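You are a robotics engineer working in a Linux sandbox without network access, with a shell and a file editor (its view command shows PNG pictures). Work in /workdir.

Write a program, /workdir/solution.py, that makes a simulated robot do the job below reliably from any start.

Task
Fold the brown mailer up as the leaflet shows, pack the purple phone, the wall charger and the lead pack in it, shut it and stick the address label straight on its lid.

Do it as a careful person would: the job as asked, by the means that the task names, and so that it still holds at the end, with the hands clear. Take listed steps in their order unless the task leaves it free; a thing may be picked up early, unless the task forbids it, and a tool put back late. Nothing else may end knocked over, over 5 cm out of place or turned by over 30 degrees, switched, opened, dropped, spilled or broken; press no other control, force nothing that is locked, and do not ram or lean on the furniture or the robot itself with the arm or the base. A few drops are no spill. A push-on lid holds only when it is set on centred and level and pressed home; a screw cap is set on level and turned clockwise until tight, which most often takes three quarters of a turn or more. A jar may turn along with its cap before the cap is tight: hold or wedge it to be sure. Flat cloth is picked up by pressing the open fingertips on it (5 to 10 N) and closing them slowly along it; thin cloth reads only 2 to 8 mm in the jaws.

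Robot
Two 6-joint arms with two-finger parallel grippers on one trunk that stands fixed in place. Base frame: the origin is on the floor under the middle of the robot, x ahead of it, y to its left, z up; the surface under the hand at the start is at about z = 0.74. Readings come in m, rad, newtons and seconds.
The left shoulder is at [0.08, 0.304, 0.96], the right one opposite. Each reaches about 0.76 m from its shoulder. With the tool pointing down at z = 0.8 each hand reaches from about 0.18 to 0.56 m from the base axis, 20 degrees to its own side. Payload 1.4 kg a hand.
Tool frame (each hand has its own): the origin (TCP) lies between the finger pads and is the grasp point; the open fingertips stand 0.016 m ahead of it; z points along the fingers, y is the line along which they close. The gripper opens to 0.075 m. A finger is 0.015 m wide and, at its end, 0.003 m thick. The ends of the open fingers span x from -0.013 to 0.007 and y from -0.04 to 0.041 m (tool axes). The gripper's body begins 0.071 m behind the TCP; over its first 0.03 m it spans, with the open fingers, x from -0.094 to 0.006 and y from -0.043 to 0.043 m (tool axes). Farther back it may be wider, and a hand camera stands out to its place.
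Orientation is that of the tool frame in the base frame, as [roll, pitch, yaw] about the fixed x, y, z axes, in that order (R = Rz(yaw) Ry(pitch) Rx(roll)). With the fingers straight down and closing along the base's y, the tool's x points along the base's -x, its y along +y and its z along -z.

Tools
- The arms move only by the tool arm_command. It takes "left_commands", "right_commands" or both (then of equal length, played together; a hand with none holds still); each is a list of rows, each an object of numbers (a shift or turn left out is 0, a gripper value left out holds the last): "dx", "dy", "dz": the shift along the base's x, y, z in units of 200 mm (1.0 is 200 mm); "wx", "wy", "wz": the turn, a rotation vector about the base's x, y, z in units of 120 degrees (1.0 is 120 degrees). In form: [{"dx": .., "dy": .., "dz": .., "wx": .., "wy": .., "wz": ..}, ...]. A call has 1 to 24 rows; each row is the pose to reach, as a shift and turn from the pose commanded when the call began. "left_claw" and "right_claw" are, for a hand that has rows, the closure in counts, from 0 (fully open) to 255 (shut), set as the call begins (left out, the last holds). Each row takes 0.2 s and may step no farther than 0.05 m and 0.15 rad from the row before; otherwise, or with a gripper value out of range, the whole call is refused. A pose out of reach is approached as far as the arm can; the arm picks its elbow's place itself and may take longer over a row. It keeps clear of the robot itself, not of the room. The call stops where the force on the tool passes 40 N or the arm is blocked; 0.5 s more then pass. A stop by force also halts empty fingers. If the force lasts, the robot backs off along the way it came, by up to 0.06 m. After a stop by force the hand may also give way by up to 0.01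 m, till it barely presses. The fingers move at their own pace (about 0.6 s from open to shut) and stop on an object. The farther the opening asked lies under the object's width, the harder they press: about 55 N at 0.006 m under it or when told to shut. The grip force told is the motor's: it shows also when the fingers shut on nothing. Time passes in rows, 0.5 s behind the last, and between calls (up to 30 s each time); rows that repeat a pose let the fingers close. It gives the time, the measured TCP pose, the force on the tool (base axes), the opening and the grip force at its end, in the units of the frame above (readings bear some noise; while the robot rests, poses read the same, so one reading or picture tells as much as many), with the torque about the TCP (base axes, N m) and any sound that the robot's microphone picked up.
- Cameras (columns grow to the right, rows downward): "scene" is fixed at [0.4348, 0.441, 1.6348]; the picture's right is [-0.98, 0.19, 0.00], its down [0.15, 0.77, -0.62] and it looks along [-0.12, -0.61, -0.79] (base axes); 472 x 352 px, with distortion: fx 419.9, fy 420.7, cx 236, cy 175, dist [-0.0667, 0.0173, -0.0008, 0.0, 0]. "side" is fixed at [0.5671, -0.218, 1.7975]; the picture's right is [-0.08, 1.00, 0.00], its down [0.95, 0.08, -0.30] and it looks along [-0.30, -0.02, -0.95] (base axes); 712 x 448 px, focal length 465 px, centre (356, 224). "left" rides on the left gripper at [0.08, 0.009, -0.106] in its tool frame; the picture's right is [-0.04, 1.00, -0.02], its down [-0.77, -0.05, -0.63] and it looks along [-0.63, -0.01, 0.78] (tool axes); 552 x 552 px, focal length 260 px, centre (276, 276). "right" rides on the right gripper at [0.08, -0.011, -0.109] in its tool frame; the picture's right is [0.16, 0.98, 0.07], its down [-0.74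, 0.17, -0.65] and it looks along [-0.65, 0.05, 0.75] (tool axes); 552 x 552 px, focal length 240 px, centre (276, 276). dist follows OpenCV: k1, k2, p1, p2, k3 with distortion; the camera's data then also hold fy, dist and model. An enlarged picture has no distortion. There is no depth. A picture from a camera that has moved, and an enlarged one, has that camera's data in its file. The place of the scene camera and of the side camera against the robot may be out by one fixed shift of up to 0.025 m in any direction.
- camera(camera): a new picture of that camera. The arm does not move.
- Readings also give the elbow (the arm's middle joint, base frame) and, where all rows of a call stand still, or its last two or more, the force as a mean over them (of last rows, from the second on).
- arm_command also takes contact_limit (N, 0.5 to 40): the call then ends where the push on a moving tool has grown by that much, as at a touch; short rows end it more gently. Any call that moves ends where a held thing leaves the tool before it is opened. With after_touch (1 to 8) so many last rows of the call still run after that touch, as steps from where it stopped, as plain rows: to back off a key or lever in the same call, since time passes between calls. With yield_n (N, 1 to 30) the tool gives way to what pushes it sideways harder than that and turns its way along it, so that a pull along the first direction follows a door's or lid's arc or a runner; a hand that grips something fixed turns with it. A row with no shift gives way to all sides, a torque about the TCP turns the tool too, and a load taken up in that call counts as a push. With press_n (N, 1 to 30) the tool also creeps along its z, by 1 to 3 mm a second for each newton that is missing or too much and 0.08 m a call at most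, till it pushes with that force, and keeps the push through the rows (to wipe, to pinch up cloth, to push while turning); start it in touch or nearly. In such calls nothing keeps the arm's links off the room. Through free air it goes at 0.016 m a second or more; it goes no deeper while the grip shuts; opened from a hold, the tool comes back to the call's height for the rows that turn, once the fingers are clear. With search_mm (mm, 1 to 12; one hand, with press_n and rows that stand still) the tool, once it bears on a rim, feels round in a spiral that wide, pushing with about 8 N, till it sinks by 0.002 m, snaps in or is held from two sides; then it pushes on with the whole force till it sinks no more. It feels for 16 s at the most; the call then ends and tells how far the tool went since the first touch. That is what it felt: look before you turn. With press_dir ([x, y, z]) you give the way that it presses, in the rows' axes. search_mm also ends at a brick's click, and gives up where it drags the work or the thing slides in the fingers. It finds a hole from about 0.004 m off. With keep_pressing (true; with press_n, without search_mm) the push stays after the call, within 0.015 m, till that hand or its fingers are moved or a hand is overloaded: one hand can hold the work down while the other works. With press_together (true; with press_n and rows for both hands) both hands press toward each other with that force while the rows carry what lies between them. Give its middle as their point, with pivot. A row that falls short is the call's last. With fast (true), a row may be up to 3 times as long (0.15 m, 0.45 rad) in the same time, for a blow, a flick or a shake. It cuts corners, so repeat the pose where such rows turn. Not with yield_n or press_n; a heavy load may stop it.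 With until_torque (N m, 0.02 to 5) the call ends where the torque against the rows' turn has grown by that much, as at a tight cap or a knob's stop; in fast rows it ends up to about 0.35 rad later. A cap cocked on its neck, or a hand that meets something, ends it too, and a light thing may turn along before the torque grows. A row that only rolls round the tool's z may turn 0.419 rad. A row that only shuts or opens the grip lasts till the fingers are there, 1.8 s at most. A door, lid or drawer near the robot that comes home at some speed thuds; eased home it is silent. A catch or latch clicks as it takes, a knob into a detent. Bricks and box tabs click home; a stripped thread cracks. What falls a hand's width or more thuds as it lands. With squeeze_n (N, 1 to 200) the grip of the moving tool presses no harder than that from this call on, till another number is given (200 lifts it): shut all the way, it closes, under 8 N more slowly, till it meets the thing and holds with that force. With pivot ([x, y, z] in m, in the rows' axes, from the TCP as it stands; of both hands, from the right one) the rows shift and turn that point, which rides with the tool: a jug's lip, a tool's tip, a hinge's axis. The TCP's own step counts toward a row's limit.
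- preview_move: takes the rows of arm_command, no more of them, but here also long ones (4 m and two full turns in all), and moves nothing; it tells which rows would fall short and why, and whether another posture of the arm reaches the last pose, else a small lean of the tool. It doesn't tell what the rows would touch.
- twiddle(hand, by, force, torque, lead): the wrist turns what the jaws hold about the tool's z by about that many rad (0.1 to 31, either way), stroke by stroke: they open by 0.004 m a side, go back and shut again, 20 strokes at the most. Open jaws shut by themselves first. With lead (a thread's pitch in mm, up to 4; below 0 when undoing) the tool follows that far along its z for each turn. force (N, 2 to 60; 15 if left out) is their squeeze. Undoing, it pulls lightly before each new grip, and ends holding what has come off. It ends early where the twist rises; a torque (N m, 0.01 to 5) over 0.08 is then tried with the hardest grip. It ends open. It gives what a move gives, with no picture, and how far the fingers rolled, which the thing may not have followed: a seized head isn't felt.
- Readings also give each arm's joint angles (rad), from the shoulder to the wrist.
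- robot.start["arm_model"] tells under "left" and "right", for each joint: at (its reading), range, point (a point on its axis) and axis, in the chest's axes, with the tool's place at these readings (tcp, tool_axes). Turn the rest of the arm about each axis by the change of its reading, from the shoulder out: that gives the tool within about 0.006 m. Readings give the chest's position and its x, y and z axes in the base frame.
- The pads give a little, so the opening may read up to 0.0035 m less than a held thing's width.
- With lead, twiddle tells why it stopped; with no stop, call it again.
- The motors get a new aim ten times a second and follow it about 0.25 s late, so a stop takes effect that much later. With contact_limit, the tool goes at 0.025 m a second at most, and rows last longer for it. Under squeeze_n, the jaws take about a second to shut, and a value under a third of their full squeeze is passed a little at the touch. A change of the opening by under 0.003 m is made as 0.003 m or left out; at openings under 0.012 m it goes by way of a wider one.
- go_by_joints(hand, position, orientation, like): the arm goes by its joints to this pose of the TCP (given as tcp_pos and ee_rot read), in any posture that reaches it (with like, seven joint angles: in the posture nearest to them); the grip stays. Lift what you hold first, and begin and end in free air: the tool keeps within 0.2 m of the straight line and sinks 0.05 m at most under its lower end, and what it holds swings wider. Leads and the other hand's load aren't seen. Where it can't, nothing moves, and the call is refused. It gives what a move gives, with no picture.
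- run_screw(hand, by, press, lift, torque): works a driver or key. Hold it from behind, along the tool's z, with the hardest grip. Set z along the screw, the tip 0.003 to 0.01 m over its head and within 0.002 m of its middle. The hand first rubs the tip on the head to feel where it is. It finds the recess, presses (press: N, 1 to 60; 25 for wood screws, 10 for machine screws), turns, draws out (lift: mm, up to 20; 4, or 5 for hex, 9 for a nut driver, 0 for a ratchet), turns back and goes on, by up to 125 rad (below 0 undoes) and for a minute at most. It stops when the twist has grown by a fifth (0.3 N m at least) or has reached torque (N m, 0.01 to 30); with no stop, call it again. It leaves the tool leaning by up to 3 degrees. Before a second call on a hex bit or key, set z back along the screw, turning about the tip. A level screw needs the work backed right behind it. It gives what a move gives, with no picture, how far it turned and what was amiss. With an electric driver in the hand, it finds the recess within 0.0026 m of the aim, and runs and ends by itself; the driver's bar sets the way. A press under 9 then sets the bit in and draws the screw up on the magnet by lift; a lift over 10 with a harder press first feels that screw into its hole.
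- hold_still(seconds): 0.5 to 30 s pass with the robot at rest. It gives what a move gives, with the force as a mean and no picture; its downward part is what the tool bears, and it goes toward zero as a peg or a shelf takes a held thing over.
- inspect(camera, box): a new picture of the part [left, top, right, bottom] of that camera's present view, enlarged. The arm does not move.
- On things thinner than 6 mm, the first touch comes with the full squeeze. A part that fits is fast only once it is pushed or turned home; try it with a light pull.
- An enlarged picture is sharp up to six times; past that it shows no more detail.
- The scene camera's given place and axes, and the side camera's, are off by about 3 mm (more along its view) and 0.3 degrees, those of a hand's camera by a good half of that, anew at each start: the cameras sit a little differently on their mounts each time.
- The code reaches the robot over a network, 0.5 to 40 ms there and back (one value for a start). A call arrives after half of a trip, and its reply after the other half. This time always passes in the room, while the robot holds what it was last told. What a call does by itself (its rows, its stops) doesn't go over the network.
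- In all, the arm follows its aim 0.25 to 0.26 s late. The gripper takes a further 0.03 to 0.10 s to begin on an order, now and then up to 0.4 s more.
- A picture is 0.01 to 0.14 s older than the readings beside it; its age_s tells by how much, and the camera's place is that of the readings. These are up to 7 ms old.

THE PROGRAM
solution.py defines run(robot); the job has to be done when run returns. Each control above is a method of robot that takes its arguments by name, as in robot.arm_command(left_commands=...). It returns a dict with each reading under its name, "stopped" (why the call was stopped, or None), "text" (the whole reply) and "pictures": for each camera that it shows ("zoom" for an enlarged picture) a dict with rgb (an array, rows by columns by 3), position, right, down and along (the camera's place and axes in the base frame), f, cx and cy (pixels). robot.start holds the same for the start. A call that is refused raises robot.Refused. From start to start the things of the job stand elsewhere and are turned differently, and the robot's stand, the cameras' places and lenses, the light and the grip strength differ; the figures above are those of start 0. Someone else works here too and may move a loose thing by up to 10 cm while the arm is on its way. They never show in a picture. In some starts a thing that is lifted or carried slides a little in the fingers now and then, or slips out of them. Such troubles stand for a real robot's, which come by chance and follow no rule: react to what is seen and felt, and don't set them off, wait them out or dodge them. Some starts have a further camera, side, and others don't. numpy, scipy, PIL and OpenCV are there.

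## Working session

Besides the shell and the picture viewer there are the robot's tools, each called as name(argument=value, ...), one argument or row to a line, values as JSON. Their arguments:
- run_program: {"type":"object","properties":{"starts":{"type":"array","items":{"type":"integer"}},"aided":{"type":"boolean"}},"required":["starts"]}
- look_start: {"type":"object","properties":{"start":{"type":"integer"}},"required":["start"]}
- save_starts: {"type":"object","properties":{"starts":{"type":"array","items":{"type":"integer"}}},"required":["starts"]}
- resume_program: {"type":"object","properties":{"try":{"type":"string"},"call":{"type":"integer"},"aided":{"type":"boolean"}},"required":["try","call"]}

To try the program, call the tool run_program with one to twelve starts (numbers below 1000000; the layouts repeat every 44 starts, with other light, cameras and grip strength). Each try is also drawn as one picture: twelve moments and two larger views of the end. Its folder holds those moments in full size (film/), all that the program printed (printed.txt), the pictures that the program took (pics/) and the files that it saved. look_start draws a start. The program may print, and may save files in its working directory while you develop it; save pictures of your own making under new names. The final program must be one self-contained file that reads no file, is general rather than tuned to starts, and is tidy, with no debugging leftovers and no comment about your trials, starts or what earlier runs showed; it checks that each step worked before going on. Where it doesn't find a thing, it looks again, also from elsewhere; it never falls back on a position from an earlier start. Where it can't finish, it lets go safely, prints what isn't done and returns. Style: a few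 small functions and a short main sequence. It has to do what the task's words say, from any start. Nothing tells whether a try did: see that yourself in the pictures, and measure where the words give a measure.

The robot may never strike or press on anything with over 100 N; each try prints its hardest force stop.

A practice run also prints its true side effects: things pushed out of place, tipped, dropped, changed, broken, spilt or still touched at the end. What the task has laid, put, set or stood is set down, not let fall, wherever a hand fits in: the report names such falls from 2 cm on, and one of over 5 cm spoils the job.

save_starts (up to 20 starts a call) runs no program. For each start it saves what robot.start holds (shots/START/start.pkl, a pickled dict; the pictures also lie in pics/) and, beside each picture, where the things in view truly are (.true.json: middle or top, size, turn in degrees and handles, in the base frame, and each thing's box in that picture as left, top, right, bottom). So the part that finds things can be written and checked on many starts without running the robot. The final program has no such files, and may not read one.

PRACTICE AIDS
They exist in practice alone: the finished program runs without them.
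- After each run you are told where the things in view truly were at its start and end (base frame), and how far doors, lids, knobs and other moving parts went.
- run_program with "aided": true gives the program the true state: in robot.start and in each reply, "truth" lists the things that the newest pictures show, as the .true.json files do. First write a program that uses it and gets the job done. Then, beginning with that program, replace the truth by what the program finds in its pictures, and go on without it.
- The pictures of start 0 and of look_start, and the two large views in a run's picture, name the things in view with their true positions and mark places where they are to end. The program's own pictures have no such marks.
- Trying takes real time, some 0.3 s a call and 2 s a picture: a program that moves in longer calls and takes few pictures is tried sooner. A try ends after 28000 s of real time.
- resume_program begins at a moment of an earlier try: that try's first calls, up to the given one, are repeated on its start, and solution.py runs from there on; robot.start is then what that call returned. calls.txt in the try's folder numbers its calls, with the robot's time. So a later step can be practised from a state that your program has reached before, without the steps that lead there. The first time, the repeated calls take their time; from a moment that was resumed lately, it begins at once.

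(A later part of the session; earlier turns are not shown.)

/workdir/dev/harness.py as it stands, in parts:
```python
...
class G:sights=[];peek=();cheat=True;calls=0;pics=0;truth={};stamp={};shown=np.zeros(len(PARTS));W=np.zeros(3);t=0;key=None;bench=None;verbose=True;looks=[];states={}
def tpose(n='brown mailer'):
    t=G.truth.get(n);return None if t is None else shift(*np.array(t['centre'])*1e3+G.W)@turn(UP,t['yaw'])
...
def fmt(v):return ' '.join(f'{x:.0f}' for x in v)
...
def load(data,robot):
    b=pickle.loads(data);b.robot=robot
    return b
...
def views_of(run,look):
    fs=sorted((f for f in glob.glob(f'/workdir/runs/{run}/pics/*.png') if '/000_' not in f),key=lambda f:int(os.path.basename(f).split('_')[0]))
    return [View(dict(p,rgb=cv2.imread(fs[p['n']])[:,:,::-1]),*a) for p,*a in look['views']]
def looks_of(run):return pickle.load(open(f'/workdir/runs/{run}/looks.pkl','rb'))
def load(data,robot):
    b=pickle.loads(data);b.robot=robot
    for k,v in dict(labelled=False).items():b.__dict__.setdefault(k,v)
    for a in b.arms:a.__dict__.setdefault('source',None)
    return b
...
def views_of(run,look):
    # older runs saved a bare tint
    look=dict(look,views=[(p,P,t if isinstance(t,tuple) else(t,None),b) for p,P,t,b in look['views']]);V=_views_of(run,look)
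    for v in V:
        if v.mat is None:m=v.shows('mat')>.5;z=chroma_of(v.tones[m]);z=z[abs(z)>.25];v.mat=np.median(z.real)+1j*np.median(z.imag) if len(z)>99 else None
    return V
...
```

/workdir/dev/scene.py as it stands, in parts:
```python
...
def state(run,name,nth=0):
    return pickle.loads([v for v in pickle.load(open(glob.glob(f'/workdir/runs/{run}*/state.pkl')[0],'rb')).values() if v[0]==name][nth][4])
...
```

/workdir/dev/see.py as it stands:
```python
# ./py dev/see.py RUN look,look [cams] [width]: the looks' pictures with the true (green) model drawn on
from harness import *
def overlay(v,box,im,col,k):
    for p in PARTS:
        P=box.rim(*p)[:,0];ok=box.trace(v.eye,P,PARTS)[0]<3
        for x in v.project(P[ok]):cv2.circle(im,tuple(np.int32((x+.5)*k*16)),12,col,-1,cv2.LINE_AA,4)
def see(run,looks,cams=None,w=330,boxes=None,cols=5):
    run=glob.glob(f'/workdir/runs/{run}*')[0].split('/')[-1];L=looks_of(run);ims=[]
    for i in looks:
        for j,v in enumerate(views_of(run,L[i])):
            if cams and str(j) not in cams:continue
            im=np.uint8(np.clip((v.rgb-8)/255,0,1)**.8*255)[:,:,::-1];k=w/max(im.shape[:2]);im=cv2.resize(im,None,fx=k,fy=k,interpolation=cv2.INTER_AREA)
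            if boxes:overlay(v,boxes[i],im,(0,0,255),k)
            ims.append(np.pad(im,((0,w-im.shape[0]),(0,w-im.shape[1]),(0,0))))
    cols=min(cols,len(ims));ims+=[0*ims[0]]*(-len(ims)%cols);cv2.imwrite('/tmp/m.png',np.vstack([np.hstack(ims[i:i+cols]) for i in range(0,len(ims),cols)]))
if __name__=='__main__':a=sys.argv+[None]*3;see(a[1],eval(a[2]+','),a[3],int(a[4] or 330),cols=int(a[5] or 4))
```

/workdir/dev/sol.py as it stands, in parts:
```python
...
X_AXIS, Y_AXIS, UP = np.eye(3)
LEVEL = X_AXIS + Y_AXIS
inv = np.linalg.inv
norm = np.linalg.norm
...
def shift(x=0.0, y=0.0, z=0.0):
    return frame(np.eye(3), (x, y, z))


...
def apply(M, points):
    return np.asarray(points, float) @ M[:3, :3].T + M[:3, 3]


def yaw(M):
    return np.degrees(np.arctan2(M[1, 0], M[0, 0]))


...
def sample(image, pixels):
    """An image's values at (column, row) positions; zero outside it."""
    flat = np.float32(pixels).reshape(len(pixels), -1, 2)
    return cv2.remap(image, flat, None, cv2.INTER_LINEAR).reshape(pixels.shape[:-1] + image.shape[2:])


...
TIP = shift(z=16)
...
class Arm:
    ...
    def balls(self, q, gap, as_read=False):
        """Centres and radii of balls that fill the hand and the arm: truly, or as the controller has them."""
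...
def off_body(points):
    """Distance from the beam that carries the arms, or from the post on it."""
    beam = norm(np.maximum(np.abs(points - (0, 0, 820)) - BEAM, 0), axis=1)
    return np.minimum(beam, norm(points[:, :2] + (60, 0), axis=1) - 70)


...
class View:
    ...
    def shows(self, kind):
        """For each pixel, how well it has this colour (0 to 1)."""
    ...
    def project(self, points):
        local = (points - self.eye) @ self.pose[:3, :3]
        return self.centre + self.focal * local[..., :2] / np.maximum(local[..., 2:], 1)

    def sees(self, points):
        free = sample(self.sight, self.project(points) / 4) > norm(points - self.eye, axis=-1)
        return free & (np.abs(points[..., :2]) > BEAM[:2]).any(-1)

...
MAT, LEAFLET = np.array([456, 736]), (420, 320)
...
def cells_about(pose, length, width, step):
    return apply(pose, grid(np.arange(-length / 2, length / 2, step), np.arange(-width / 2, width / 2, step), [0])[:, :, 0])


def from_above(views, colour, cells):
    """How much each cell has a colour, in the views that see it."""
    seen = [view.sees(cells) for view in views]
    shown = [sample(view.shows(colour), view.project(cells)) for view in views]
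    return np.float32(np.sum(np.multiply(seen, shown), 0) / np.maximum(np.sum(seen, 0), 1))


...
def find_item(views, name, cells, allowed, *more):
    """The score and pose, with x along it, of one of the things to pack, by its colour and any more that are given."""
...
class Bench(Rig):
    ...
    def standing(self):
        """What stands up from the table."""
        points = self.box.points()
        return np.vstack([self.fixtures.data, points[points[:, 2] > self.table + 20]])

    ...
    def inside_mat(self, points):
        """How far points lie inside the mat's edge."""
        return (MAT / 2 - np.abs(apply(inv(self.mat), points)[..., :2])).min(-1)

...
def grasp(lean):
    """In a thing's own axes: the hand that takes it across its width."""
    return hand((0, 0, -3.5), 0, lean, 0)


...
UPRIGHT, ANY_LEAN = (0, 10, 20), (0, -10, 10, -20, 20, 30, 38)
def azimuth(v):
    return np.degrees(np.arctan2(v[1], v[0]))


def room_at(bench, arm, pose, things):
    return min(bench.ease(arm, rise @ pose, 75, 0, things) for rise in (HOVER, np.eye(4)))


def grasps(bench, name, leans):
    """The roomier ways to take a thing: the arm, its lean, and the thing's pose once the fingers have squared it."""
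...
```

```bash
cd /workdir && cat src/90_things.py
```

```text
# ---------------------------------------------------------------- moving the things to pack

HOVER = shift(z=35)
UPRIGHT, ANY_LEAN = (0, 10, 20), (0, -10, 10, -20, 20, 30, 38)


def azimuth(v):
    return np.degrees(np.arctan2(v[1], v[0]))


def room_at(bench, arm, pose, things):
    return min(bench.ease(arm, rise @ pose, 75, 0, things) for rise in (HOVER, np.eye(4)))


def grasps(bench, name, leans):
    """The roomier ways to take a thing: the arm, its lean, and the thing's pose once the fingers have squared it."""
    ways, things = [], cKDTree(bench.standing())
    for lean, arm in product(leans, bench.arms):
        poses = [(bench.items[name] @ turn(UP, angle + skew), abs(skew)) for skew, angle in product((0, 18, -18), (0, 180))]
        rooms = np.array([room_at(bench, arm, pose @ grasp(lean), things) for pose, _ in poses])
        merits = np.where(rooms > 2, np.minimum(rooms, AMPLE) - [skew / 4 for _, skew in poses], -np.inf)
        ways.append((merits.max(), arm, lean, poses[merits.argmax()][0]))
    return [way for merit, *way in ways if merit > max(other[0] for other in ways) - 5]


def has_stayed(bench, name):
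    """Looks at a thing from close by; if it is gone from there, seeks it anew."""
    before = bench.items[name]
    views = bench.cameras.views(block(before, 340, 340, 0))
    if not spot_item(bench, views, name, cells_about(before, 340, 340, 2), before):
        find_items(bench)
    bench.items[name] = min((bench.items[name] @ turn(UP, a) for a in (0, 180)), key=lambda pose: apart(before, pose))
    return apart(before, bench.items[name], 40) < 8


def carry(bench, name, arm, lean, pose, place, rise=HOVER):
    """Takes a thing and sets it down at a place; returns whether it got there."""
    (colour, length, width, _), angle = ITEMS[name], inv(bench.items[name]) @ pose
    bench.stand_by(bench.arm(-arm.side), **ASIDE)
    bench.go(arm, HOVER @ pose @ grasp(lean), 75)
    if not has_stayed(bench, name):
        return False
    source = bench.items.pop(name) @ angle @ grasp(lean)
    bench.move({arm: [source]})
    for _ in range(4):
        if arm.squeeze < 4:
            bench.grip(0, arm, settle=7, squeeze_n=9)
    arm.load, arm.source = np.insert(block(inv(grasp(lean)), length - 16, width - 16, 0, step=32), 3, 9, 1), source
    bench.move({arm: [HOVER @ source]}, settle=0)
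    if arm.gap > width - 10:
        bench.go(arm, rise @ place @ grasp(lean))
    if arm.gap > width - 10:
        bench.move({arm: [shift(z=6) @ place @ grasp(lean), (place @ grasp(lean), down(2))]})
    arrived, arm.load, arm.source = arm.gap > width - 10, NO_LOAD, None
    bench.grip(arm.gap + 14, arm, squeeze_n=200)
    bench.move({arm: [rise @ arm.goal]}, settle=2)
    bench.items[name], face = place, block(place, length, width, 0, step=4)
    if arrived and from_above([bench.cameras.look(arm.name)], colour, face).mean() > 0.2:
        return True
    find_items(bench)
    return False


def rake(bench, name):
    """Pulls a thing that is too far to take toward an arm, with the fingertips hooked over its far edge."""
    def stroke(arm, veer, beyond):
        pose = bench.items[name]
        way = rot(rad(veer) * UP) @ unit((arm.points[0] - pose[:3, 3]) * LEVEL)
        edge = 0.5 / np.max(np.abs(way @ pose[:3, :2]) / ITEMS[name][1:3])
        hook = fingertip(arm, pose[:3, 3] - (edge + beyond) * way + (10 - beyond / 2) * UP)
        return hook, shift(*(100 + beyond) * way) @ hook

    def merit(way):
        return min(6, *(bench.ease(way[0], pose, 0, 3, others) for pose in stroke(*way))) - abs(way[1]) / 10 + way[2]

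    others = cKDTree(np.vstack([bench.standing(), *bench.item_points(but=name)]))
    arm, *way = max(product(bench.arms, (0, 20, -20, 40, -40), (16, 12, 8)), key=merit)
    bench.stand_by(bench.arm(-arm.side), **ASIDE)
    bench.go(arm, HOVER @ stroke(arm, *way)[0], 0)
    if has_stayed(bench, name):
        start, end = stroke(arm, *way)
        bench.move({arm: [shift(z=6) @ start, (start, down(2.5)), (end, down(2.5)), end, HOVER @ end]}, speed=40)
        bench.items[name] = shift(*offset(start, end)[:3]) @ bench.items[name]
        has_stayed(bench, name)


def footprints(name, places):
    """Points that fill a thing's outline at each of some places, seen from above."""
    outline = block(np.eye(4), *ITEMS[name][1:3], 0, step=16)
    return np.array([apply(place, outline) for place in places]).reshape(-1, *outline.shape) * LEVEL


def free_places(bench, name, needed):
    """Places on the mat for a thing: first those in easy reach that are clear all round, yet waste little room."""
    spots = cells_about(bench.mat @ shift(z=8), *MAT, 14).reshape(-1, 3)
    taken = cKDTree(LEVEL * np.vstack([needed, bench.fixtures.data, *bench.item_points(but=name)]))
    turns = [turn(UP, yaw(bench.mat) + angle) for angle in range(0, 360, 30)]
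    places = np.array([shift(*spot) @ turns for spot in spots[taken.query(spots * LEVEL)[0] > 25]]).reshape(-1, 4, 4)
    points = footprints(name, places)
    room = np.minimum(taken.query(points, distance_upper_bound=60)[0], np.minimum(bench.inside_mat(points) + 18, 60))
    reach = distance(places[:, :2, 3], [arm.points[0, :2] for arm in bench.arms])
    costs = np.maximum(np.abs(reach - 330), 70) / 10 + room.mean(1) / 6 - np.minimum(room.min(1), 28)
    return [places[i] for i in costs.argsort() if room[i].min() > 13]


def vacant(bench, name, places):
    others = [points * LEVEL for points in bench.item_points(but=name)]
    return [place for place, points in zip(places, footprints(name, places))
            if all(distance(points, other).min() > 20 for other in others)]


def middle_places(bench, name):
    """Places at which a thing can pass from one hand to the other."""
    return vacant(bench, name, [shift(x, 0, bench.table + 9) @ turn(UP, angle)
                                for x, angle in product((370, 300, 440), (90, -90))])


def seats(bench, name):
    """Places on the flat blank, where a thing rides along when that is slid."""
    spots = (0, 0), (0, 80), (0, -80), (-135, 0), (135, 0), (0, 160), (0, 240)
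    return vacant(bench, name, [bench.box.pose @ shift(*spot, 9) @ turn(UP, angle)
                                for spot, angle in product(spots, (0, 180))])


def rides(bench, name):
    return distance(footprints(name, [bench.items[name]]), apply(bench.box.pose, BLANK) * LEVEL).max() < 12


def in_the_way(bench, name, needed):
    return distance(footprints(name, [bench.items[name]]), needed * LEVEL).min() < 8


def nearest_first(bench):
    return sorted(bench.items, key=lambda name: bench.items[name][0, 3])


def relocate(bench, name, places, leans=()):
    """Gets a thing a step nearer to the first of the places that a hand reaches, with one of the leans if given."""
    def reaches(arm, place, lean):
        return room_at(bench, arm, place @ grasp(lean), things) > 11

    ways, things = grasps(bench, name, ANY_LEAN), cKDTree(bench.standing())
    if not ways:
        return rake(bench, name)
    move = next(((arm, lean, pose, place) for place in places + middle_places(bench, name) for arm, lean, pose in ways
                 if reaches(arm, place, lean) and any(reaches(arm, place, later) for later in leans or [lean])), None)
    require(move, f"there is no room to put the {name} aside")
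    carry(bench, name, *move)


def park(bench, name, needed, leans=()):
    """Gets a thing clear of the points that the work needs, and to where it can be taken with one of the leans."""
    for _ in range(7):
        if not in_the_way(bench, name, needed) and (not leans or grasps(bench, name, leans)):
            return
        relocate(bench, name, free_places(bench, name, needed), leans)
    raise Trouble(f"the {name} could not be put aside")


def pack(bench):
    """Stacks the things in the middle of the mailer."""
    def is_inside(name):
        return (np.abs(apply(inv(bench.box.pose), bench.items[name][:3, 3])[:2]) < (75, 45)).all()

    for name in [name for name in ITEMS if name not in bench.packed]:
        for _ in range(5):
            if not is_inside(name):
                park(bench, name, block(bench.box.pose @ shift(y=30), 300, 290, 0), UPRIGHT)
                bench.measure()
                height = 2 + sum(ITEMS[other][3] for other in bench.packed)
                arm, lean, pose = grasps(bench, name, UPRIGHT)[0]
                carry(bench, name, arm, lean, pose, bench.box.pose @ in_box(arm.side, height + 8), shift(z=90 - height))
        require(is_inside(name), f"the {name} is not packed")
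        bench.packed.append(name)
        del bench.items[name]


# ---------------------------------------------------------------- sliding the flat blank

HANDLES = np.vstack([grid(np.linspace(-190, 190, 7), (-30, 30), [0]).reshape(-1, 3),
                     grid((-60, 60), (-90, 90, 150, 200, 250), [0]).reshape(-1, 3)])


def fingertip(arm, point):
    """Shut fingers on a point, leaning toward the shoulder as far as the reach needs."""
    way = arm.points[0] - point
    return hand(point, azimuth(way) + 90 * arm.side, np.interp(norm(way[:2]), (380, 630, 690, 740), (0, 50, 50, 60)), azimuth(way))


def slide_route(bench, goal):
    """Poses of the blank on its way to a goal; it is turned where there is room for that."""
    def through(*stops):
        return [between(a, b, t) @ inv(BLANK_MIDDLE) for a, b in zip(stops, stops[1:])
                for t in np.linspace(0, 1, int(apart(a, b) / 35) + 2)[1:]]

    def merit(route):
        points = np.vstack([apply(pose, BLANK[::6]) for pose in route])
        off_stand = norm(points[:, :2], axis=1).min() - 110
        return min(bench.fixtures.query(points, distance_upper_bound=20)[0].min(), off_stand, 20) - len(route) / 2

    start, end = bench.box.pose @ BLANK_MIDDLE, goal @ BLANK_MIDDLE
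    places = grid(range(290, 460, 30), range(-180, 181, 40), [bench.table]).reshape(-1, 3)
    detours = [through(start, frame(start[:3, :3], place), frame(end[:3, :3], place), end)
               for place in places[bench.inside_mat(places) > 110]]
    return [bench.box.pose] + max([through(start, end)] + detours, key=merit)


def slide_along(bench, route):
    """Presses both hands on the blank and takes it as far along a route as they can."""
    def count(arm, track):
        fine = (bench.inside_mat(point) > 10 and bench.ease(arm, fingertip(arm, point), 0, 7, things) > 5
                for point in track)
        return next((i for i, good in enumerate(fine) if not good), len(track))

    things = cKDTree(np.vstack([bench.fixtures.data, *bench.item_points()]))
    riders = {name: inv(route[0]) @ pose for name, pose in bench.items.items() if rides(bench, name)}
    tracks = np.stack([apply(pose, HANDLES) for pose in route], 1)
    gaps = tracks[:, None, :, 1] - tracks[:, :, 1]
    counts = np.minimum.outer(*([count(arm, track) for track in tracks] for arm in bench.arms))
    counts = np.minimum(counts, np.cumprod(gaps > 200, 2).sum(2))
    balance = norm((HANDLES[:, None] + HANDLES) / 2 - (0, 50, 0), axis=2) + np.abs(gaps[..., 0] - 270)
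    pair = np.unravel_index((counts - balance / 1000).argmax(), counts.shape)
    require(counts[pair] > 1, "the hands cannot slide the blank")
    poses = {arm: [fingertip(arm, point) for point in tracks[i, :counts[pair]]] for arm, i in zip(bench.arms, pair)}
    bench.stand_by(bench.right, **ASIDE)
    for arm in bench.arms:
        bench.go(arm, HOVER @ poses[arm][0], 1)
    bench.measure()
    if apart(bench.box.pose, route[0]) < 15:
        bench.move({arm: [shift(z=6) @ poses[arm][0], (poses[arm][0], down(7))] for arm in poses}, 50)
        bench.move({arm: [(b, down(7) + 2 * unit(offset(a, b)[:3])) for a, b in zip(stops, stops[1:])]
                    for arm, stops in poses.items()}, 50)
        bench.move({arm: [(shift(*offset(arm.pose, arm.goal)[:2]) @ arm.goal, down(7))] for arm in poses}, 40)
        bench.move({arm: [arm.pose, HOVER @ arm.pose] for arm in poses})
        bench.box.pose = route[counts[pair] - 1]
        bench.measure()
        bench.items.update({name: bench.box.pose @ pose for name, pose in riders.items()})


def clear_route(bench, route, later):
    """Puts what lies in the blank's way aside for good, or else on the blank."""
    swept = np.vstack([apply(pose, BLANK[::3]) for pose in route])
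    for name, _ in product(nearest_first(bench), range(5)):
        if in_the_way(bench, name, swept) and not rides(bench, name):
            relocate(bench, name, free_places(bench, name, np.vstack([swept, later])) + seats(bench, name))


def bring_blank(bench):
    """Slides the blank to where its front wall is lifted, and clears the room that the folding needs."""
    goal, later = bench.spots["front lift"], work_area(bench)
    for attempt in range(10):
        here, there = (min(margins(bench, pose, *stages()["front lift"], [])) for pose in (bench.box.pose, goal))
        if apart(bench.box.pose, goal) < 45 and here > min(there, 8) - 2 * attempt:
            for name in nearest_first(bench):
                park(bench, name, np.vstack([later, bench.box.points()]))
            return
        route = slide_route(bench, goal)
        clear_route(bench, route, later)
        slide_along(bench, route)
    raise Trouble("the blank could not be brought in front of the arms")
```

```bash
cd /workdir && ./last 364 518 575 118 | grep -v let_go | cut -c1-150; grep -E "^ *(531|551|571|572)\b" runs/118_start364/calls.txt | cut -c1-300; grep -E "carry(17|8) " runs/118_start364/log.txt | cut -c1-100; ./show grasp in_box
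```

```text
#519 carry17 |r g49/8 f0 0 -1 p2 1 5
#520 carry19 |r g63/0 f0 0 -1 p2 1 3
#521 carry20 |r g63/0 f0 0 -1 p-2 5 93
#528 ITEM59 lead 0.40 e-2 -17 87
 ! reach: row 17 (row 17: the arm would meet the robot's body; short by 0.014 m and 0.07 rad)
TROUBLE in pack 531 Trouble: right hand out of reach, approached as far as the arm can: row 17 (row 17: the arm would meet the robot's body; short by 
#544 take_stock6 LOOK60 [380 2 -84] : e0 -0 -0 q0.76 ~
#548 ITEM62 lead 0.51 e-4 13 -90
#548 ITEM63 charg 0.51 e9 1 -0
== #540 place_for_packing t780 [380 2 -84] 
 ! reach: row 16 (row 16: the arm would meet the robot's body; short by 0.021 m and 0.087 rad)
TROUBLE in pack 551 Trouble: left hand out of reach, approached as far as the arm can: row 16 (row 16: the arm would meet the robot's body; short by 0
#564 take_stock6 LOOK64 [380 2 -84] : e0 -0 -0 q0.78 ~
#568 ITEM66 lead 0.51 e-4 13 -90
#568 ITEM67 charg 0.52 e9 1 -0
== #560 place_for_packing t803 [380 2 -84] 
 ! reach: row 15 (row 15: the arm would meet the robot's body; short by 0.003 m and 0.017 rad)
 ! reach: row 2 (row 2: the arm would meet the robot's body; short by 0.02 m and 0.07 rad)
TROUBLE in pack 572 Trouble: left hand out of reach, approached as far as the arm can: row 2 (row 2: the arm would meet the robot's body; short by 0.0
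 ! reach: row 1 (row 1: the arm would meet the robot's body; short by 0.003 m and 0.0 rad)
531 766.9 s go_by_joints
551 789.7 s go_by_joints
571 812.9 s arm_command
572 813.7 s go_by_joints
#73 relocate/carry8 |r g74/0 f0 0 1 p-54 419 3
#78 relocate/carry17 |r g48/10 f0 0 0 p-26 -199 1
#88 relocate/carry8 |r g75/0 f0 0 1 p56 437 5
#93 relocate/carry17 |r g33/10 f1 -1 -4 p260 -52 5
#103 relocate/carry8 |l g75/0 f0 0 1 p164 426 4
#107 relocate/carry17 |l g47/12 f1 0 -2 p-5 163 5
#179 relocate/carry8 |l g75/0 f0 0 1 p-1 164 4
#183 relocate/carry17 |l g47/10 f0 0 -1 p41 -203 2
#514 pack/carry8 |r g75/0 f0 0 0 p451 -223 4
#519 pack/carry17 |r g49/8 f0 0 -1 p2 1 5
def grasp(lean):
    """In a thing's own axes: the hand that takes it across its width."""
    return hand((0, 0, -3.5), 0, lean, 0)

def in_box(side, height):
    return shift(0, 6, height) @ turn(UP, 90 - 90 * side)
```

View /workdir/runs/118_start364/film.png

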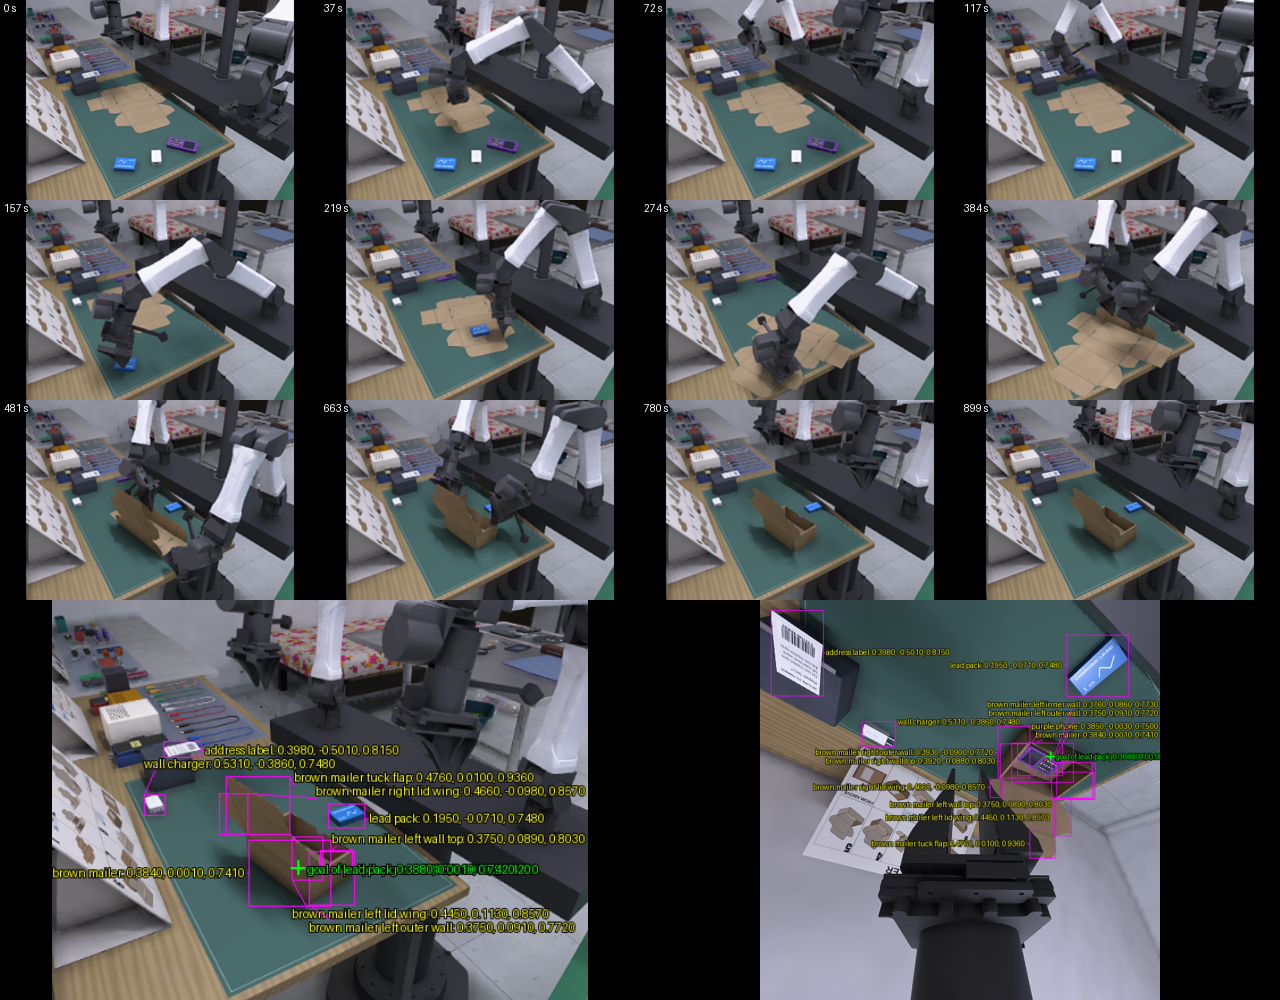

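```bash
cd /workdir && cat src/3_cameras.py; ./show find_item from_above; grep ITEM runs/118_start364/log.txt | grep lead | tr '\n' ';'; ./py dev/see.py 118_start364 62 0123 600 2
```

```text
# ---------------------------------------------------------------- cameras

# Colours as log(red / green) + i log(blue / green): hue, its tolerance and the least saturation.
HUES = {"card": (-56, 30, 0.14), "mat": (-158, 42, 0.14), "phone": (65, 27, 0.25), "lead pack": (142, 34, 0.3)}
CARD_TONES = np.array([0.17, 0, -0.25])


def chroma_of(tones):
    return tones[..., 0] - tones[..., 1] + 1j * (tones[..., 2] - tones[..., 1])


class View:
    """A picture, with its camera's true pose and what the arms hide of it."""

    def __init__(self, picture, pose, palette, balls):
        self.pose, self.focal = pose, picture["f"]
        self.eye = pose[:3, 3]
        self.centre = np.array([picture["cx"], picture["cy"]]) - 0.5
        self.rgb = cv2.GaussianBlur(np.float32(picture["rgb"]), (0, 0), 0.7) + 8
        self.paint(*palette)
        rows, columns = self.card.shape
        pixels = grid(np.arange(0, rows + 4, 4), np.arange(0, columns + 4, 4))[..., ::-1]
        rays = unit(np.insert(pixels - self.centre, 2, self.focal, -1))
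        self.sight = np.full(rays.shape[:2], 1e4, np.float32)
        for centre, radius in zip(apply(inv(pose), balls[0]), balls[1] + 3):
            if norm(centre) > radius + 8:
                covered = rays @ centre > np.sqrt(centre @ centre - radius ** 2)
                self.sight[covered] = np.minimum(self.sight[covered], norm(centre) - radius)
        self.sight = cv2.erode(self.sight, np.ones((3, 3)), borderValue=0)

    def paint(self, tint, mat):
        """Takes the camera's tint out, and notes the mat's colour if that is known."""
        self.tones, self.mat = np.log(self.rgb) - np.float32(tint), mat
        self.card = self.shows("card")

    def palette(self, card, mat):
        """The camera's tint and the mat's colour, from points on the card and on the mat."""
        card, mat = (np.median(sample(np.log(self.rgb), self.project(points)), 0) for points in (card, mat))
        return card - CARD_TONES, chroma_of(mat - card + CARD_TONES)

    def shows(self, kind):
        """For each pixel, how well it has this colour (0 to 1)."""
        (_, green, blue), chroma = np.moveaxis(self.tones, -1, 0), chroma_of(self.tones)
        if kind == "thing":
            return np.clip(1 - self.card - self.shows("mat"), 0, 1)
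        if kind in ("white", "pale"):
            return np.clip(np.minimum((0.2 - np.abs(chroma)) * 12, (blue + (0.05 if kind == "white" else 0.7)) * 6), 0, 1)
        if kind == "dark":
            return np.clip(np.minimum((0.3 - np.abs(chroma - 0.15j)) * 12, (-0.2 - green) * 6), 0, 1)
        hue, tolerance, saturation = HUES[kind]
        if self.mat and kind == "mat":
            hue, tolerance = np.angle(self.mat, deg=True), 28
        error = np.abs(np.angle(chroma * np.exp(-1j * rad(hue)), deg=True))
        fit = np.minimum((tolerance - error) / 16, (np.abs(chroma) - saturation) * 12)
        if self.mat and kind == "lead pack":
            fit = np.minimum(fit, (np.abs(chroma - self.mat) - 0.27) * 8)
        return np.float32(np.clip(0.5 + fit, 0, 1))

    def project(self, points):
        local = (points - self.eye) @ self.pose[:3, :3]
        return self.centre + self.focal * local[..., :2] / np.maximum(local[..., 2:], 1)

    def sees(self, points):
        free = sample(self.sight, self.project(points) / 4) > norm(points - self.eye, axis=-1)
        return free & (np.abs(points[..., :2]) > BEAM[:2]).any(-1)

    def card_edges(self, points, along, across, bare, radius):
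        """Looks across expected edges of card for real ones: how far off they are, and how clear.

        bare tells for each whether no other card should lie behind it.
        """
        ticks = np.arange(-14, 15)
        steps = np.maximum(radius / 11, 0.8 * norm(points - self.eye, axis=1) / self.focal)[:, None]
        spots = points[:, None] + (ticks * steps)[..., None] * across[:, None]
        lanes = [self.project(spots + k * along[:, None]) for k in (-1.2, 0, 1.2)]
        rgb, card = (np.mean([sample(image, lane) for lane in lanes], 0) for image in (self.rgb, self.card))
        slope = norm(rgb[:, 3:-1] - rgb[:, 1:-3], axis=2)
        before, peak, after = slope[:, :-2], slope[:, 1:-1], slope[:, 2:]
        misses = (ticks[3:-3] + 0.5 * (after - before) / np.maximum(2 * peak - before - after, 1e-3)) * steps
        clear = np.clip(peak / norm(rgb[:, 3:-3] + 10, axis=2) * 12 - 0.4, 0, 1) * (peak >= np.maximum(before, after))
        free = self.sees(spots)
        clear *= card[:, :-6] * (1 - card[:, 6:] * bare[:, None]) * free[:, :-6] * free[:, 6:]
        clear *= np.clip(1 - (misses / np.maximum(radius, 2 * steps)) ** 2 / 1.5, 0, 1)
        best = np.arange(len(points)), clear.argmax(1)
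        return misses[best], clear[best]


def told_pose(picture):
    axes = Rotation.from_matrix(np.transpose([picture[key] for key in ("right", "down", "along")]))
    return frame(axes.as_matrix(), np.array(picture["position"]) * 1e3)


class Cameras:
    """Takes pictures and puts right what the cameras' data are out by."""

    def __init__(self, rig):
        self.rig = rig
        self.first = rig.robot.start["pictures"]
        self.carriers = {arm.name: arm for arm in rig.arms}
        self.fixed = [name for name in self.first if name not in self.carriers]
        self.trusted = list(self.first)
        self.palettes = {name: (np.zeros(3), None) for name in self.first}
        self.fixes = {name: np.eye(4) for name in self.first}
        self.seats = {name: told_pose(picture) for name, picture in self.first.items()}
        for name, arm in self.carriers.items():
            self.seats[name] = inv(arm.tcp @ TIP) @ self.seats[name]

    def pose(self, name):
        carrier = self.carriers[name].pose if name in self.carriers else np.eye(4)
        return carrier @ self.seats[name] @ self.fixes[name]

    def look(self, name, points=None):
        """A new view, enlarged on the given points."""
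        first = self.first[name]
        size = np.array(first["rgb"].shape[1::-1])
        low, high = 0 * size, size
        if points is not None:
            local = apply(inv(self.pose(name)), points)
            pixels = (first["cx"], first["cy"]) + first["f"] * local[:, :2] / np.maximum(local[:, 2:], 1)
            low = np.clip(pixels.min(0) - 16, 0, size - 40)
            high = np.clip(pixels.max(0) + 16, low + 40, size)
        picture = self.rig.robot.inspect(camera=name, box=[int(v) for v in (*low, *high)])["pictures"]["zoom"]
        if name in self.carriers:
            self.carriers[name].locate(told_pose(picture) @ inv(TIP @ self.seats[name]))
        balls = [np.concatenate(parts) for parts in zip(*(arm.balls(arm.q, arm.gap) for arm in self.rig.arms))]
        return View(picture, self.pose(name), self.palettes[name], balls)

    def views(self, points, afar=False):
        """New views from all cameras, or only from the fixed ones; these are enlarged on the points."""
        return [self.look(name, points if name in self.fixed else None)
                for name in self.trusted if name in self.fixed or not afar]


def find_item(views, name, cells, allowed, *more):
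    """The score and pose, with x along it, of one of the things to pack, by its colour and any more that are given."""
    colour, length, width, _ = ITEMS[name]
    shape = block(np.eye(4), length - 2, width - 2, 0, step=2)
    evidence = np.mean([np.minimum(from_above(views, kind, cells - 6 * UP), from_above(views, kind, cells + 6 * UP))
                        for kind in (colour, *more)], 0)
    return match(cells, evidence, shape, surroundings(shape, 2, 12), range(0, 180, 3), allowed)

def from_above(views, colour, cells):
    """How much each cell has a colour, in the views that see it."""
    seen = [view.sees(cells) for view in views]
    shown = [sample(view.shows(colour), view.project(cells)) for view in views]
    return np.float32(np.sum(np.multiply(seen, shown), 0) / np.maximum(np.sum(seen, 0), 1))

#66 ITEM7 lead  0.58 e-1 6 5;#102 ITEM11 lead  0.57 e3 1 -1;#141 ITEM17 lead  0.62 e1 2 -2;#178 ITEM23 lead  0.70 e-2 2 1;#528 ITEM59 lead  0.40 e-2 -17 87;#548 ITEM62 lead  0.51 e-4 13 -90;#568 ITEM66 lead  0.51 e-4 13 -90;#589 ITEM70 lead  0.51 e-4 13 -90;#609 ITEM74 lead  0.51 e-4 13 -90;#629 ITEM78 lead  0.51 e-4 13 -90;
```

View /tmp/m.png

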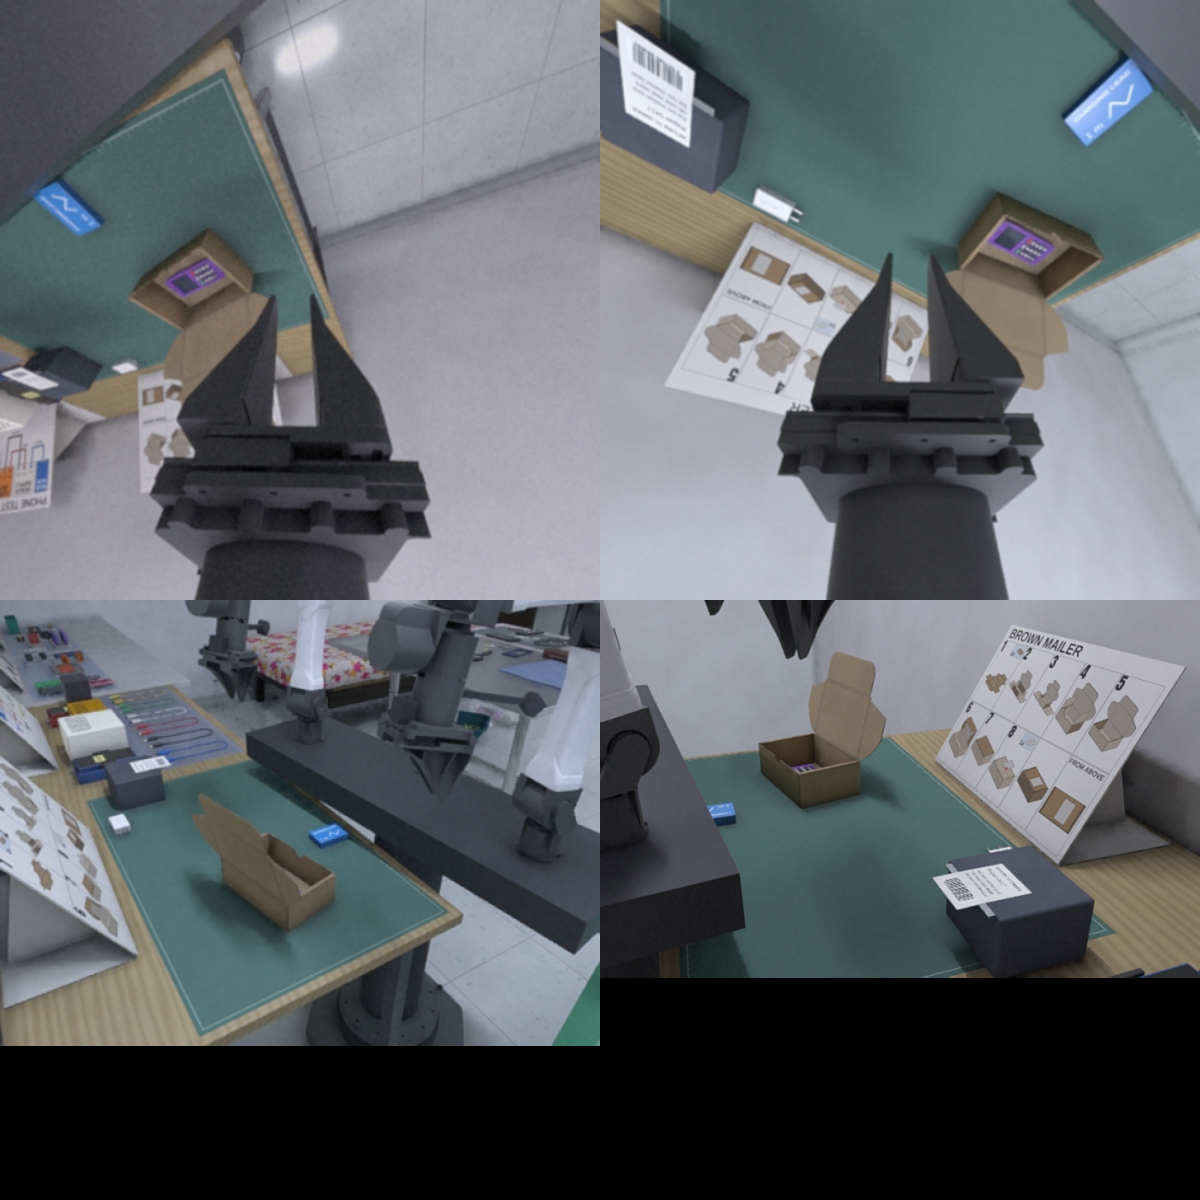

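```bash
cd /workdir && cat dev/itemeval.py; ./show match surroundings cells_about; grep -n "^ITEMS" -A2 src/*; cat > /tmp/a.py <<'E'
from harness import *
run='118_start364';L=looks_of(run)[62];V=views_of(run,L)
P=shift(195,-71,0)@shift(*L['W'][:2],L['pose'][2,3]);cells=cells_about(P,160,160,1)
rows=[]
for v in V[:4]:
    rows.append(np.hstack([sample(v.rgb,v.project(cells+6*UP))[...,::-1]]+[np.dstack([255*x]*3) for x in (v.sees(cells)*1.,sample(v.shows('lead pack'),v.project(cells+6*UP)),sample(v.shows('thing'),v.project(cells+6*UP)))]))
cv2.imwrite('/tmp/m.png',np.vstack(rows).clip(0,255).astype('uint8'))
E
./py /tmp/a.py
```

```text
from harness import *
import harness,io,contextlib;harness.keep=lambda *a,**k:0
def one(d):
    run=d.split('/')[-2];L=looks_of(run);out=[];cnt={}
    for i,l in enumerate(L):
        if l['kind']=='item' and ITN[l['name']][0] in l['fresh']:
            n=l['name'];cnt[n]=cnt.get(n,0)+1
            if cnt[n]>3:continue
            G.truth=l['truth'];G.W=l['W'];T=tpose(ITN[n][0])@turn(UP,ITN[n][1]);V=views_of(run,l)
            with contextlib.redirect_stdout(io.StringIO()):s,P=sol.find_item(V,n,cells_about(shift(*T[:2,3],l['pose'][2,3]),200,200,2),True,'thing')
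            e=lambda P:np.r_[apply(inv(T),P[:3,3])[:2]+(8*(n=='charger'),0),(yaw(P)-yaw(T)+90)%180-90]
            out.append((run,i,n,s,e(P),e(l['pose'])))
    return out
if __name__=='__main__':
    from multiprocessing import Pool
    with Pool(2) as p:R=sum(p.map(one,sorted(glob.glob(f'/workdir/runs/{sys.argv[1]}*/looks.pkl')),1),[])
    for n in ITEMS:
        r=[x for x in R if x[2]==n];print(n,len(r),np.percentile([x[3] for x in r],[0,5,50])*100,'new',np.percentile(np.abs([x[4] for x in r]),[90,100],axis=0).ravel(),'old',np.percentile(np.abs([x[5] for x in r]),[90,100],axis=0).ravel())
    for x in R:
        if x[3]<.4 or (abs(x[4])>(9,6,8)).any():print(*x[:3],f'{x[3]:.2f}',x[4])
def match(cells, evidence, inside, outside, angles, allowed=True):
    """The score and pose at which evidence is highest inside a shape and lowest outside it."""
    x, y = cells[1, 0] - cells[0, 0], cells[0, 1] - cells[0, 0]
    axes = unit(np.array([x, y, np.cross(x, y)])).T
    reach = int(norm(np.vstack([inside, outside]), axis=1).max() / norm(x)) + 1
    best = (-np.inf, None)
    for angle in angles:
        kernel = np.zeros((2 * reach + 1,) * 2, np.float32)
        for points, sign in ((inside, 1), (outside, -1)):
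            at = apply(turn(UP, angle), points)[:, :2] / norm(x) + reach + 0.5
            np.add.at(kernel, tuple(np.int32(at.T)), sign / len(points))
        scores = cv2.filter2D(np.float32(evidence), -1, kernel, borderType=cv2.BORDER_CONSTANT)
        _, score, _, at = cv2.minMaxLoc(scores * allowed)
        if score > best[0]:
            best = score, frame(axes, cells[at[::-1]]) @ turn(UP, angle)
    return best

def surroundings(shape, near, far):
    """Points in a band round a flat shape."""
    points = block(shift(*shape.mean(0)), *np.ptp(shape[:, :2], axis=0) * 1.2 + 2 * far, 0, step=near)
    return points[np.abs(distance(points, shape) - (near + far) / 2) < (far - near) / 2]

def cells_about(pose, length, width, step):
    return apply(pose, grid(np.arange(-length / 2, length / 2, step), np.arange(-width / 2, width / 2, step), [0])[:, :, 0])

src/5_survey.py:7:ITEMS = {"phone": ("phone", 112, 48, 15), "lead pack": ("lead pack", 70, 48, 16), "charger": ("white", 56, 34, 16)}
src/5_survey.py-8-LABEL_HEIGHT, LABEL_PLACE = 75, shift(30, 0, 64)
src/5_survey.py-9-# How far an arm's joint offsets, its mount (shift, tilt) and its camera's seat may be from what is read.
```

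View /tmp/m.png

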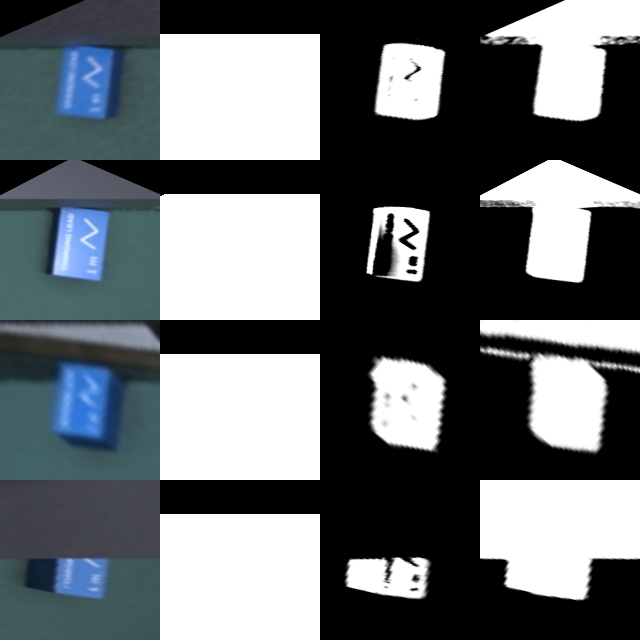

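```bash
cd /workdir && cat > /tmp/a.py <<'E'
from harness import *
import harness;harness.keep=lambda *a,**k:0
run='118_start364';L=looks_of(run)[62];V=views_of(run,L);G.truth=L['truth'];G.W=L['W']
b=pickle.loads([v for v in pickle.load(open(f'/workdir/runs/{run}/state.pkl','rb')).values()][-1][-1])
T=tpose('lead pack');print(len(V),T[:3,3],b.inside_mat(T[:3,3]),L['pose'][:3,3],b.table,b.mat[:3,3],yaw(b.mat))
for step in(1,2,3):
  cells=cells_about(b.mat,*MAT+300,step)*LEVEL+(b.table+8)*UP
  for VV in(V,V[:3]):
    s,P=sol.find_item(VV,'lead pack',cells,norm(cells-T[:3,3],axis=2)<100,'thing')
cells=cells_about(shift(*T[:2,3],b.table+8),160,160,1)
ev=[np.minimum(from_above(V,k,cells-6*UP),from_above(V,k,cells+6*UP)) for k in('lead pack','thing')]
cv2.imwrite('/tmp/m.png',cv2.resize((np.hstack(ev)*255).astype('uint8'),None,fx=2,fy=2))
E
./py /tmp/a.py
```

```text
4 [191.3 -70.1 752.4] 49.61817964628827 [205.1 -67.4 752.6] 744.595228536517 [ 360.  -160.   744.6] -6.999999999993
#0 ITEM-1 lead  0.51 e-4 14 -90
#0 ITEM-1 lead  0.53 e-2 -3 0
#0 ITEM-1 lead  0.51 e-4 14 87
#0 ITEM-1 lead  0.53 e-2 14 87
#0 ITEM-1 lead  0.51 e-4 13 -90
#0 ITEM-1 lead  0.52 e-4 13 -90
```

```bash
cd /workdir && cat > /tmp/a.py <<'E'
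from harness import *
run='118_start364'
for v in pickle.load(open(f'/workdir/runs/{run}/state.pkl','rb')).values():
    if v[0]=='trouble' and v[1]>500:
        b=pickle.loads(v[-1])
        for a in b.arms:
            c,r=a.balls(a.q,a.gap,True);d=off_body(c)-r;i=d.argsort()[:3]
            if d.min()<80:print(v[1],a.name,fmt(a.pose[:3,3]),'cam az',fmt([azimuth(a.pose[:3,0])]),'z',a.pose[:3,2]*57,[(int(k),len(d),round(d[k]),fmt(c[k]),fmt(apply(inv(a.tcp@TIP),c[k]))) for k in i])
        for arm,lean,pose in grasps(b,'lead pack',UPRIGHT):print('   ',arm.name,lean,round(yaw(pose)),round(room_at(b,arm,pose@grasp(lean),cKDTree(b.standing())),1),end=';')
        print()
E
./py /tmp/a.py; grep -h "robot's body" runs/1*/log.txt | wc -l;  grep -l "robot's body" runs/1*/log.txt
```

```text
531 right 257 -45 801 cam az -40 z [ -0.3   0.2 -57. ] [(22, 48, 32, '169 -12 888', '-84 35 -89'), (9, 48, 36, '189 7 866', '-82 9 -66'), (25, 48, 46, '190 -30 889', '-56 35 -89')]

551 left 249 -97 808 cam az 30 z [  5.7 -12.2 -55.4] [(19, 48, 27, '170 -119 878', '-82 -9 -66'), (20, 48, 32, '154 -93 894', '-84 -35 -89'), (9, 48, 37, '180 -134 883', '-82 9 -66')]

572 left 240 -109 808 cam az 26 z [  5.9 -13.7 -55. ] [(19, 48, 20, '159 -124 877', '-82 -9 -66'), (9, 48, 28, '167 -139 882', '-82 9 -66'), (20, 48, 30, '144 -96 893', '-84 -35 -89')]

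592 left 250 -98 809 cam az 31 z [  5.9 -12.6 -55.3] [(19, 48, 29, '172 -119 879', '-82 -9 -66'), (20, 48, 33, '155 -93 895', '-84 -35 -89'), (9, 48, 38, '181 -134 884', '-82 9 -66')]

612 left 248 -98 809 cam az 30 z [  5.8 -12.1 -55.4] [(19, 48, 26, '169 -119 878', '-82 -9 -66'), (20, 48, 32, '152 -93 895', '-84 -35 -89'), (9, 48, 36, '178 -134 883', '-82 9 -66')]

633 left 241 -106 807 cam az 27 z [  5.8 -13.  -55.2] [(19, 48, 20, '161 -122 876', '-82 -9 -66'), (9, 48, 28, '169 -137 881', '-82 9 -66'), (20, 48, 29, '145 -95 892', '-84 -35 -89')]

56
runs/101_start48/log.txt
runs/101_start61/log.txt
runs/102_start107/log.txt
runs/105_start227/log.txt
runs/118_start364/log.txt
```

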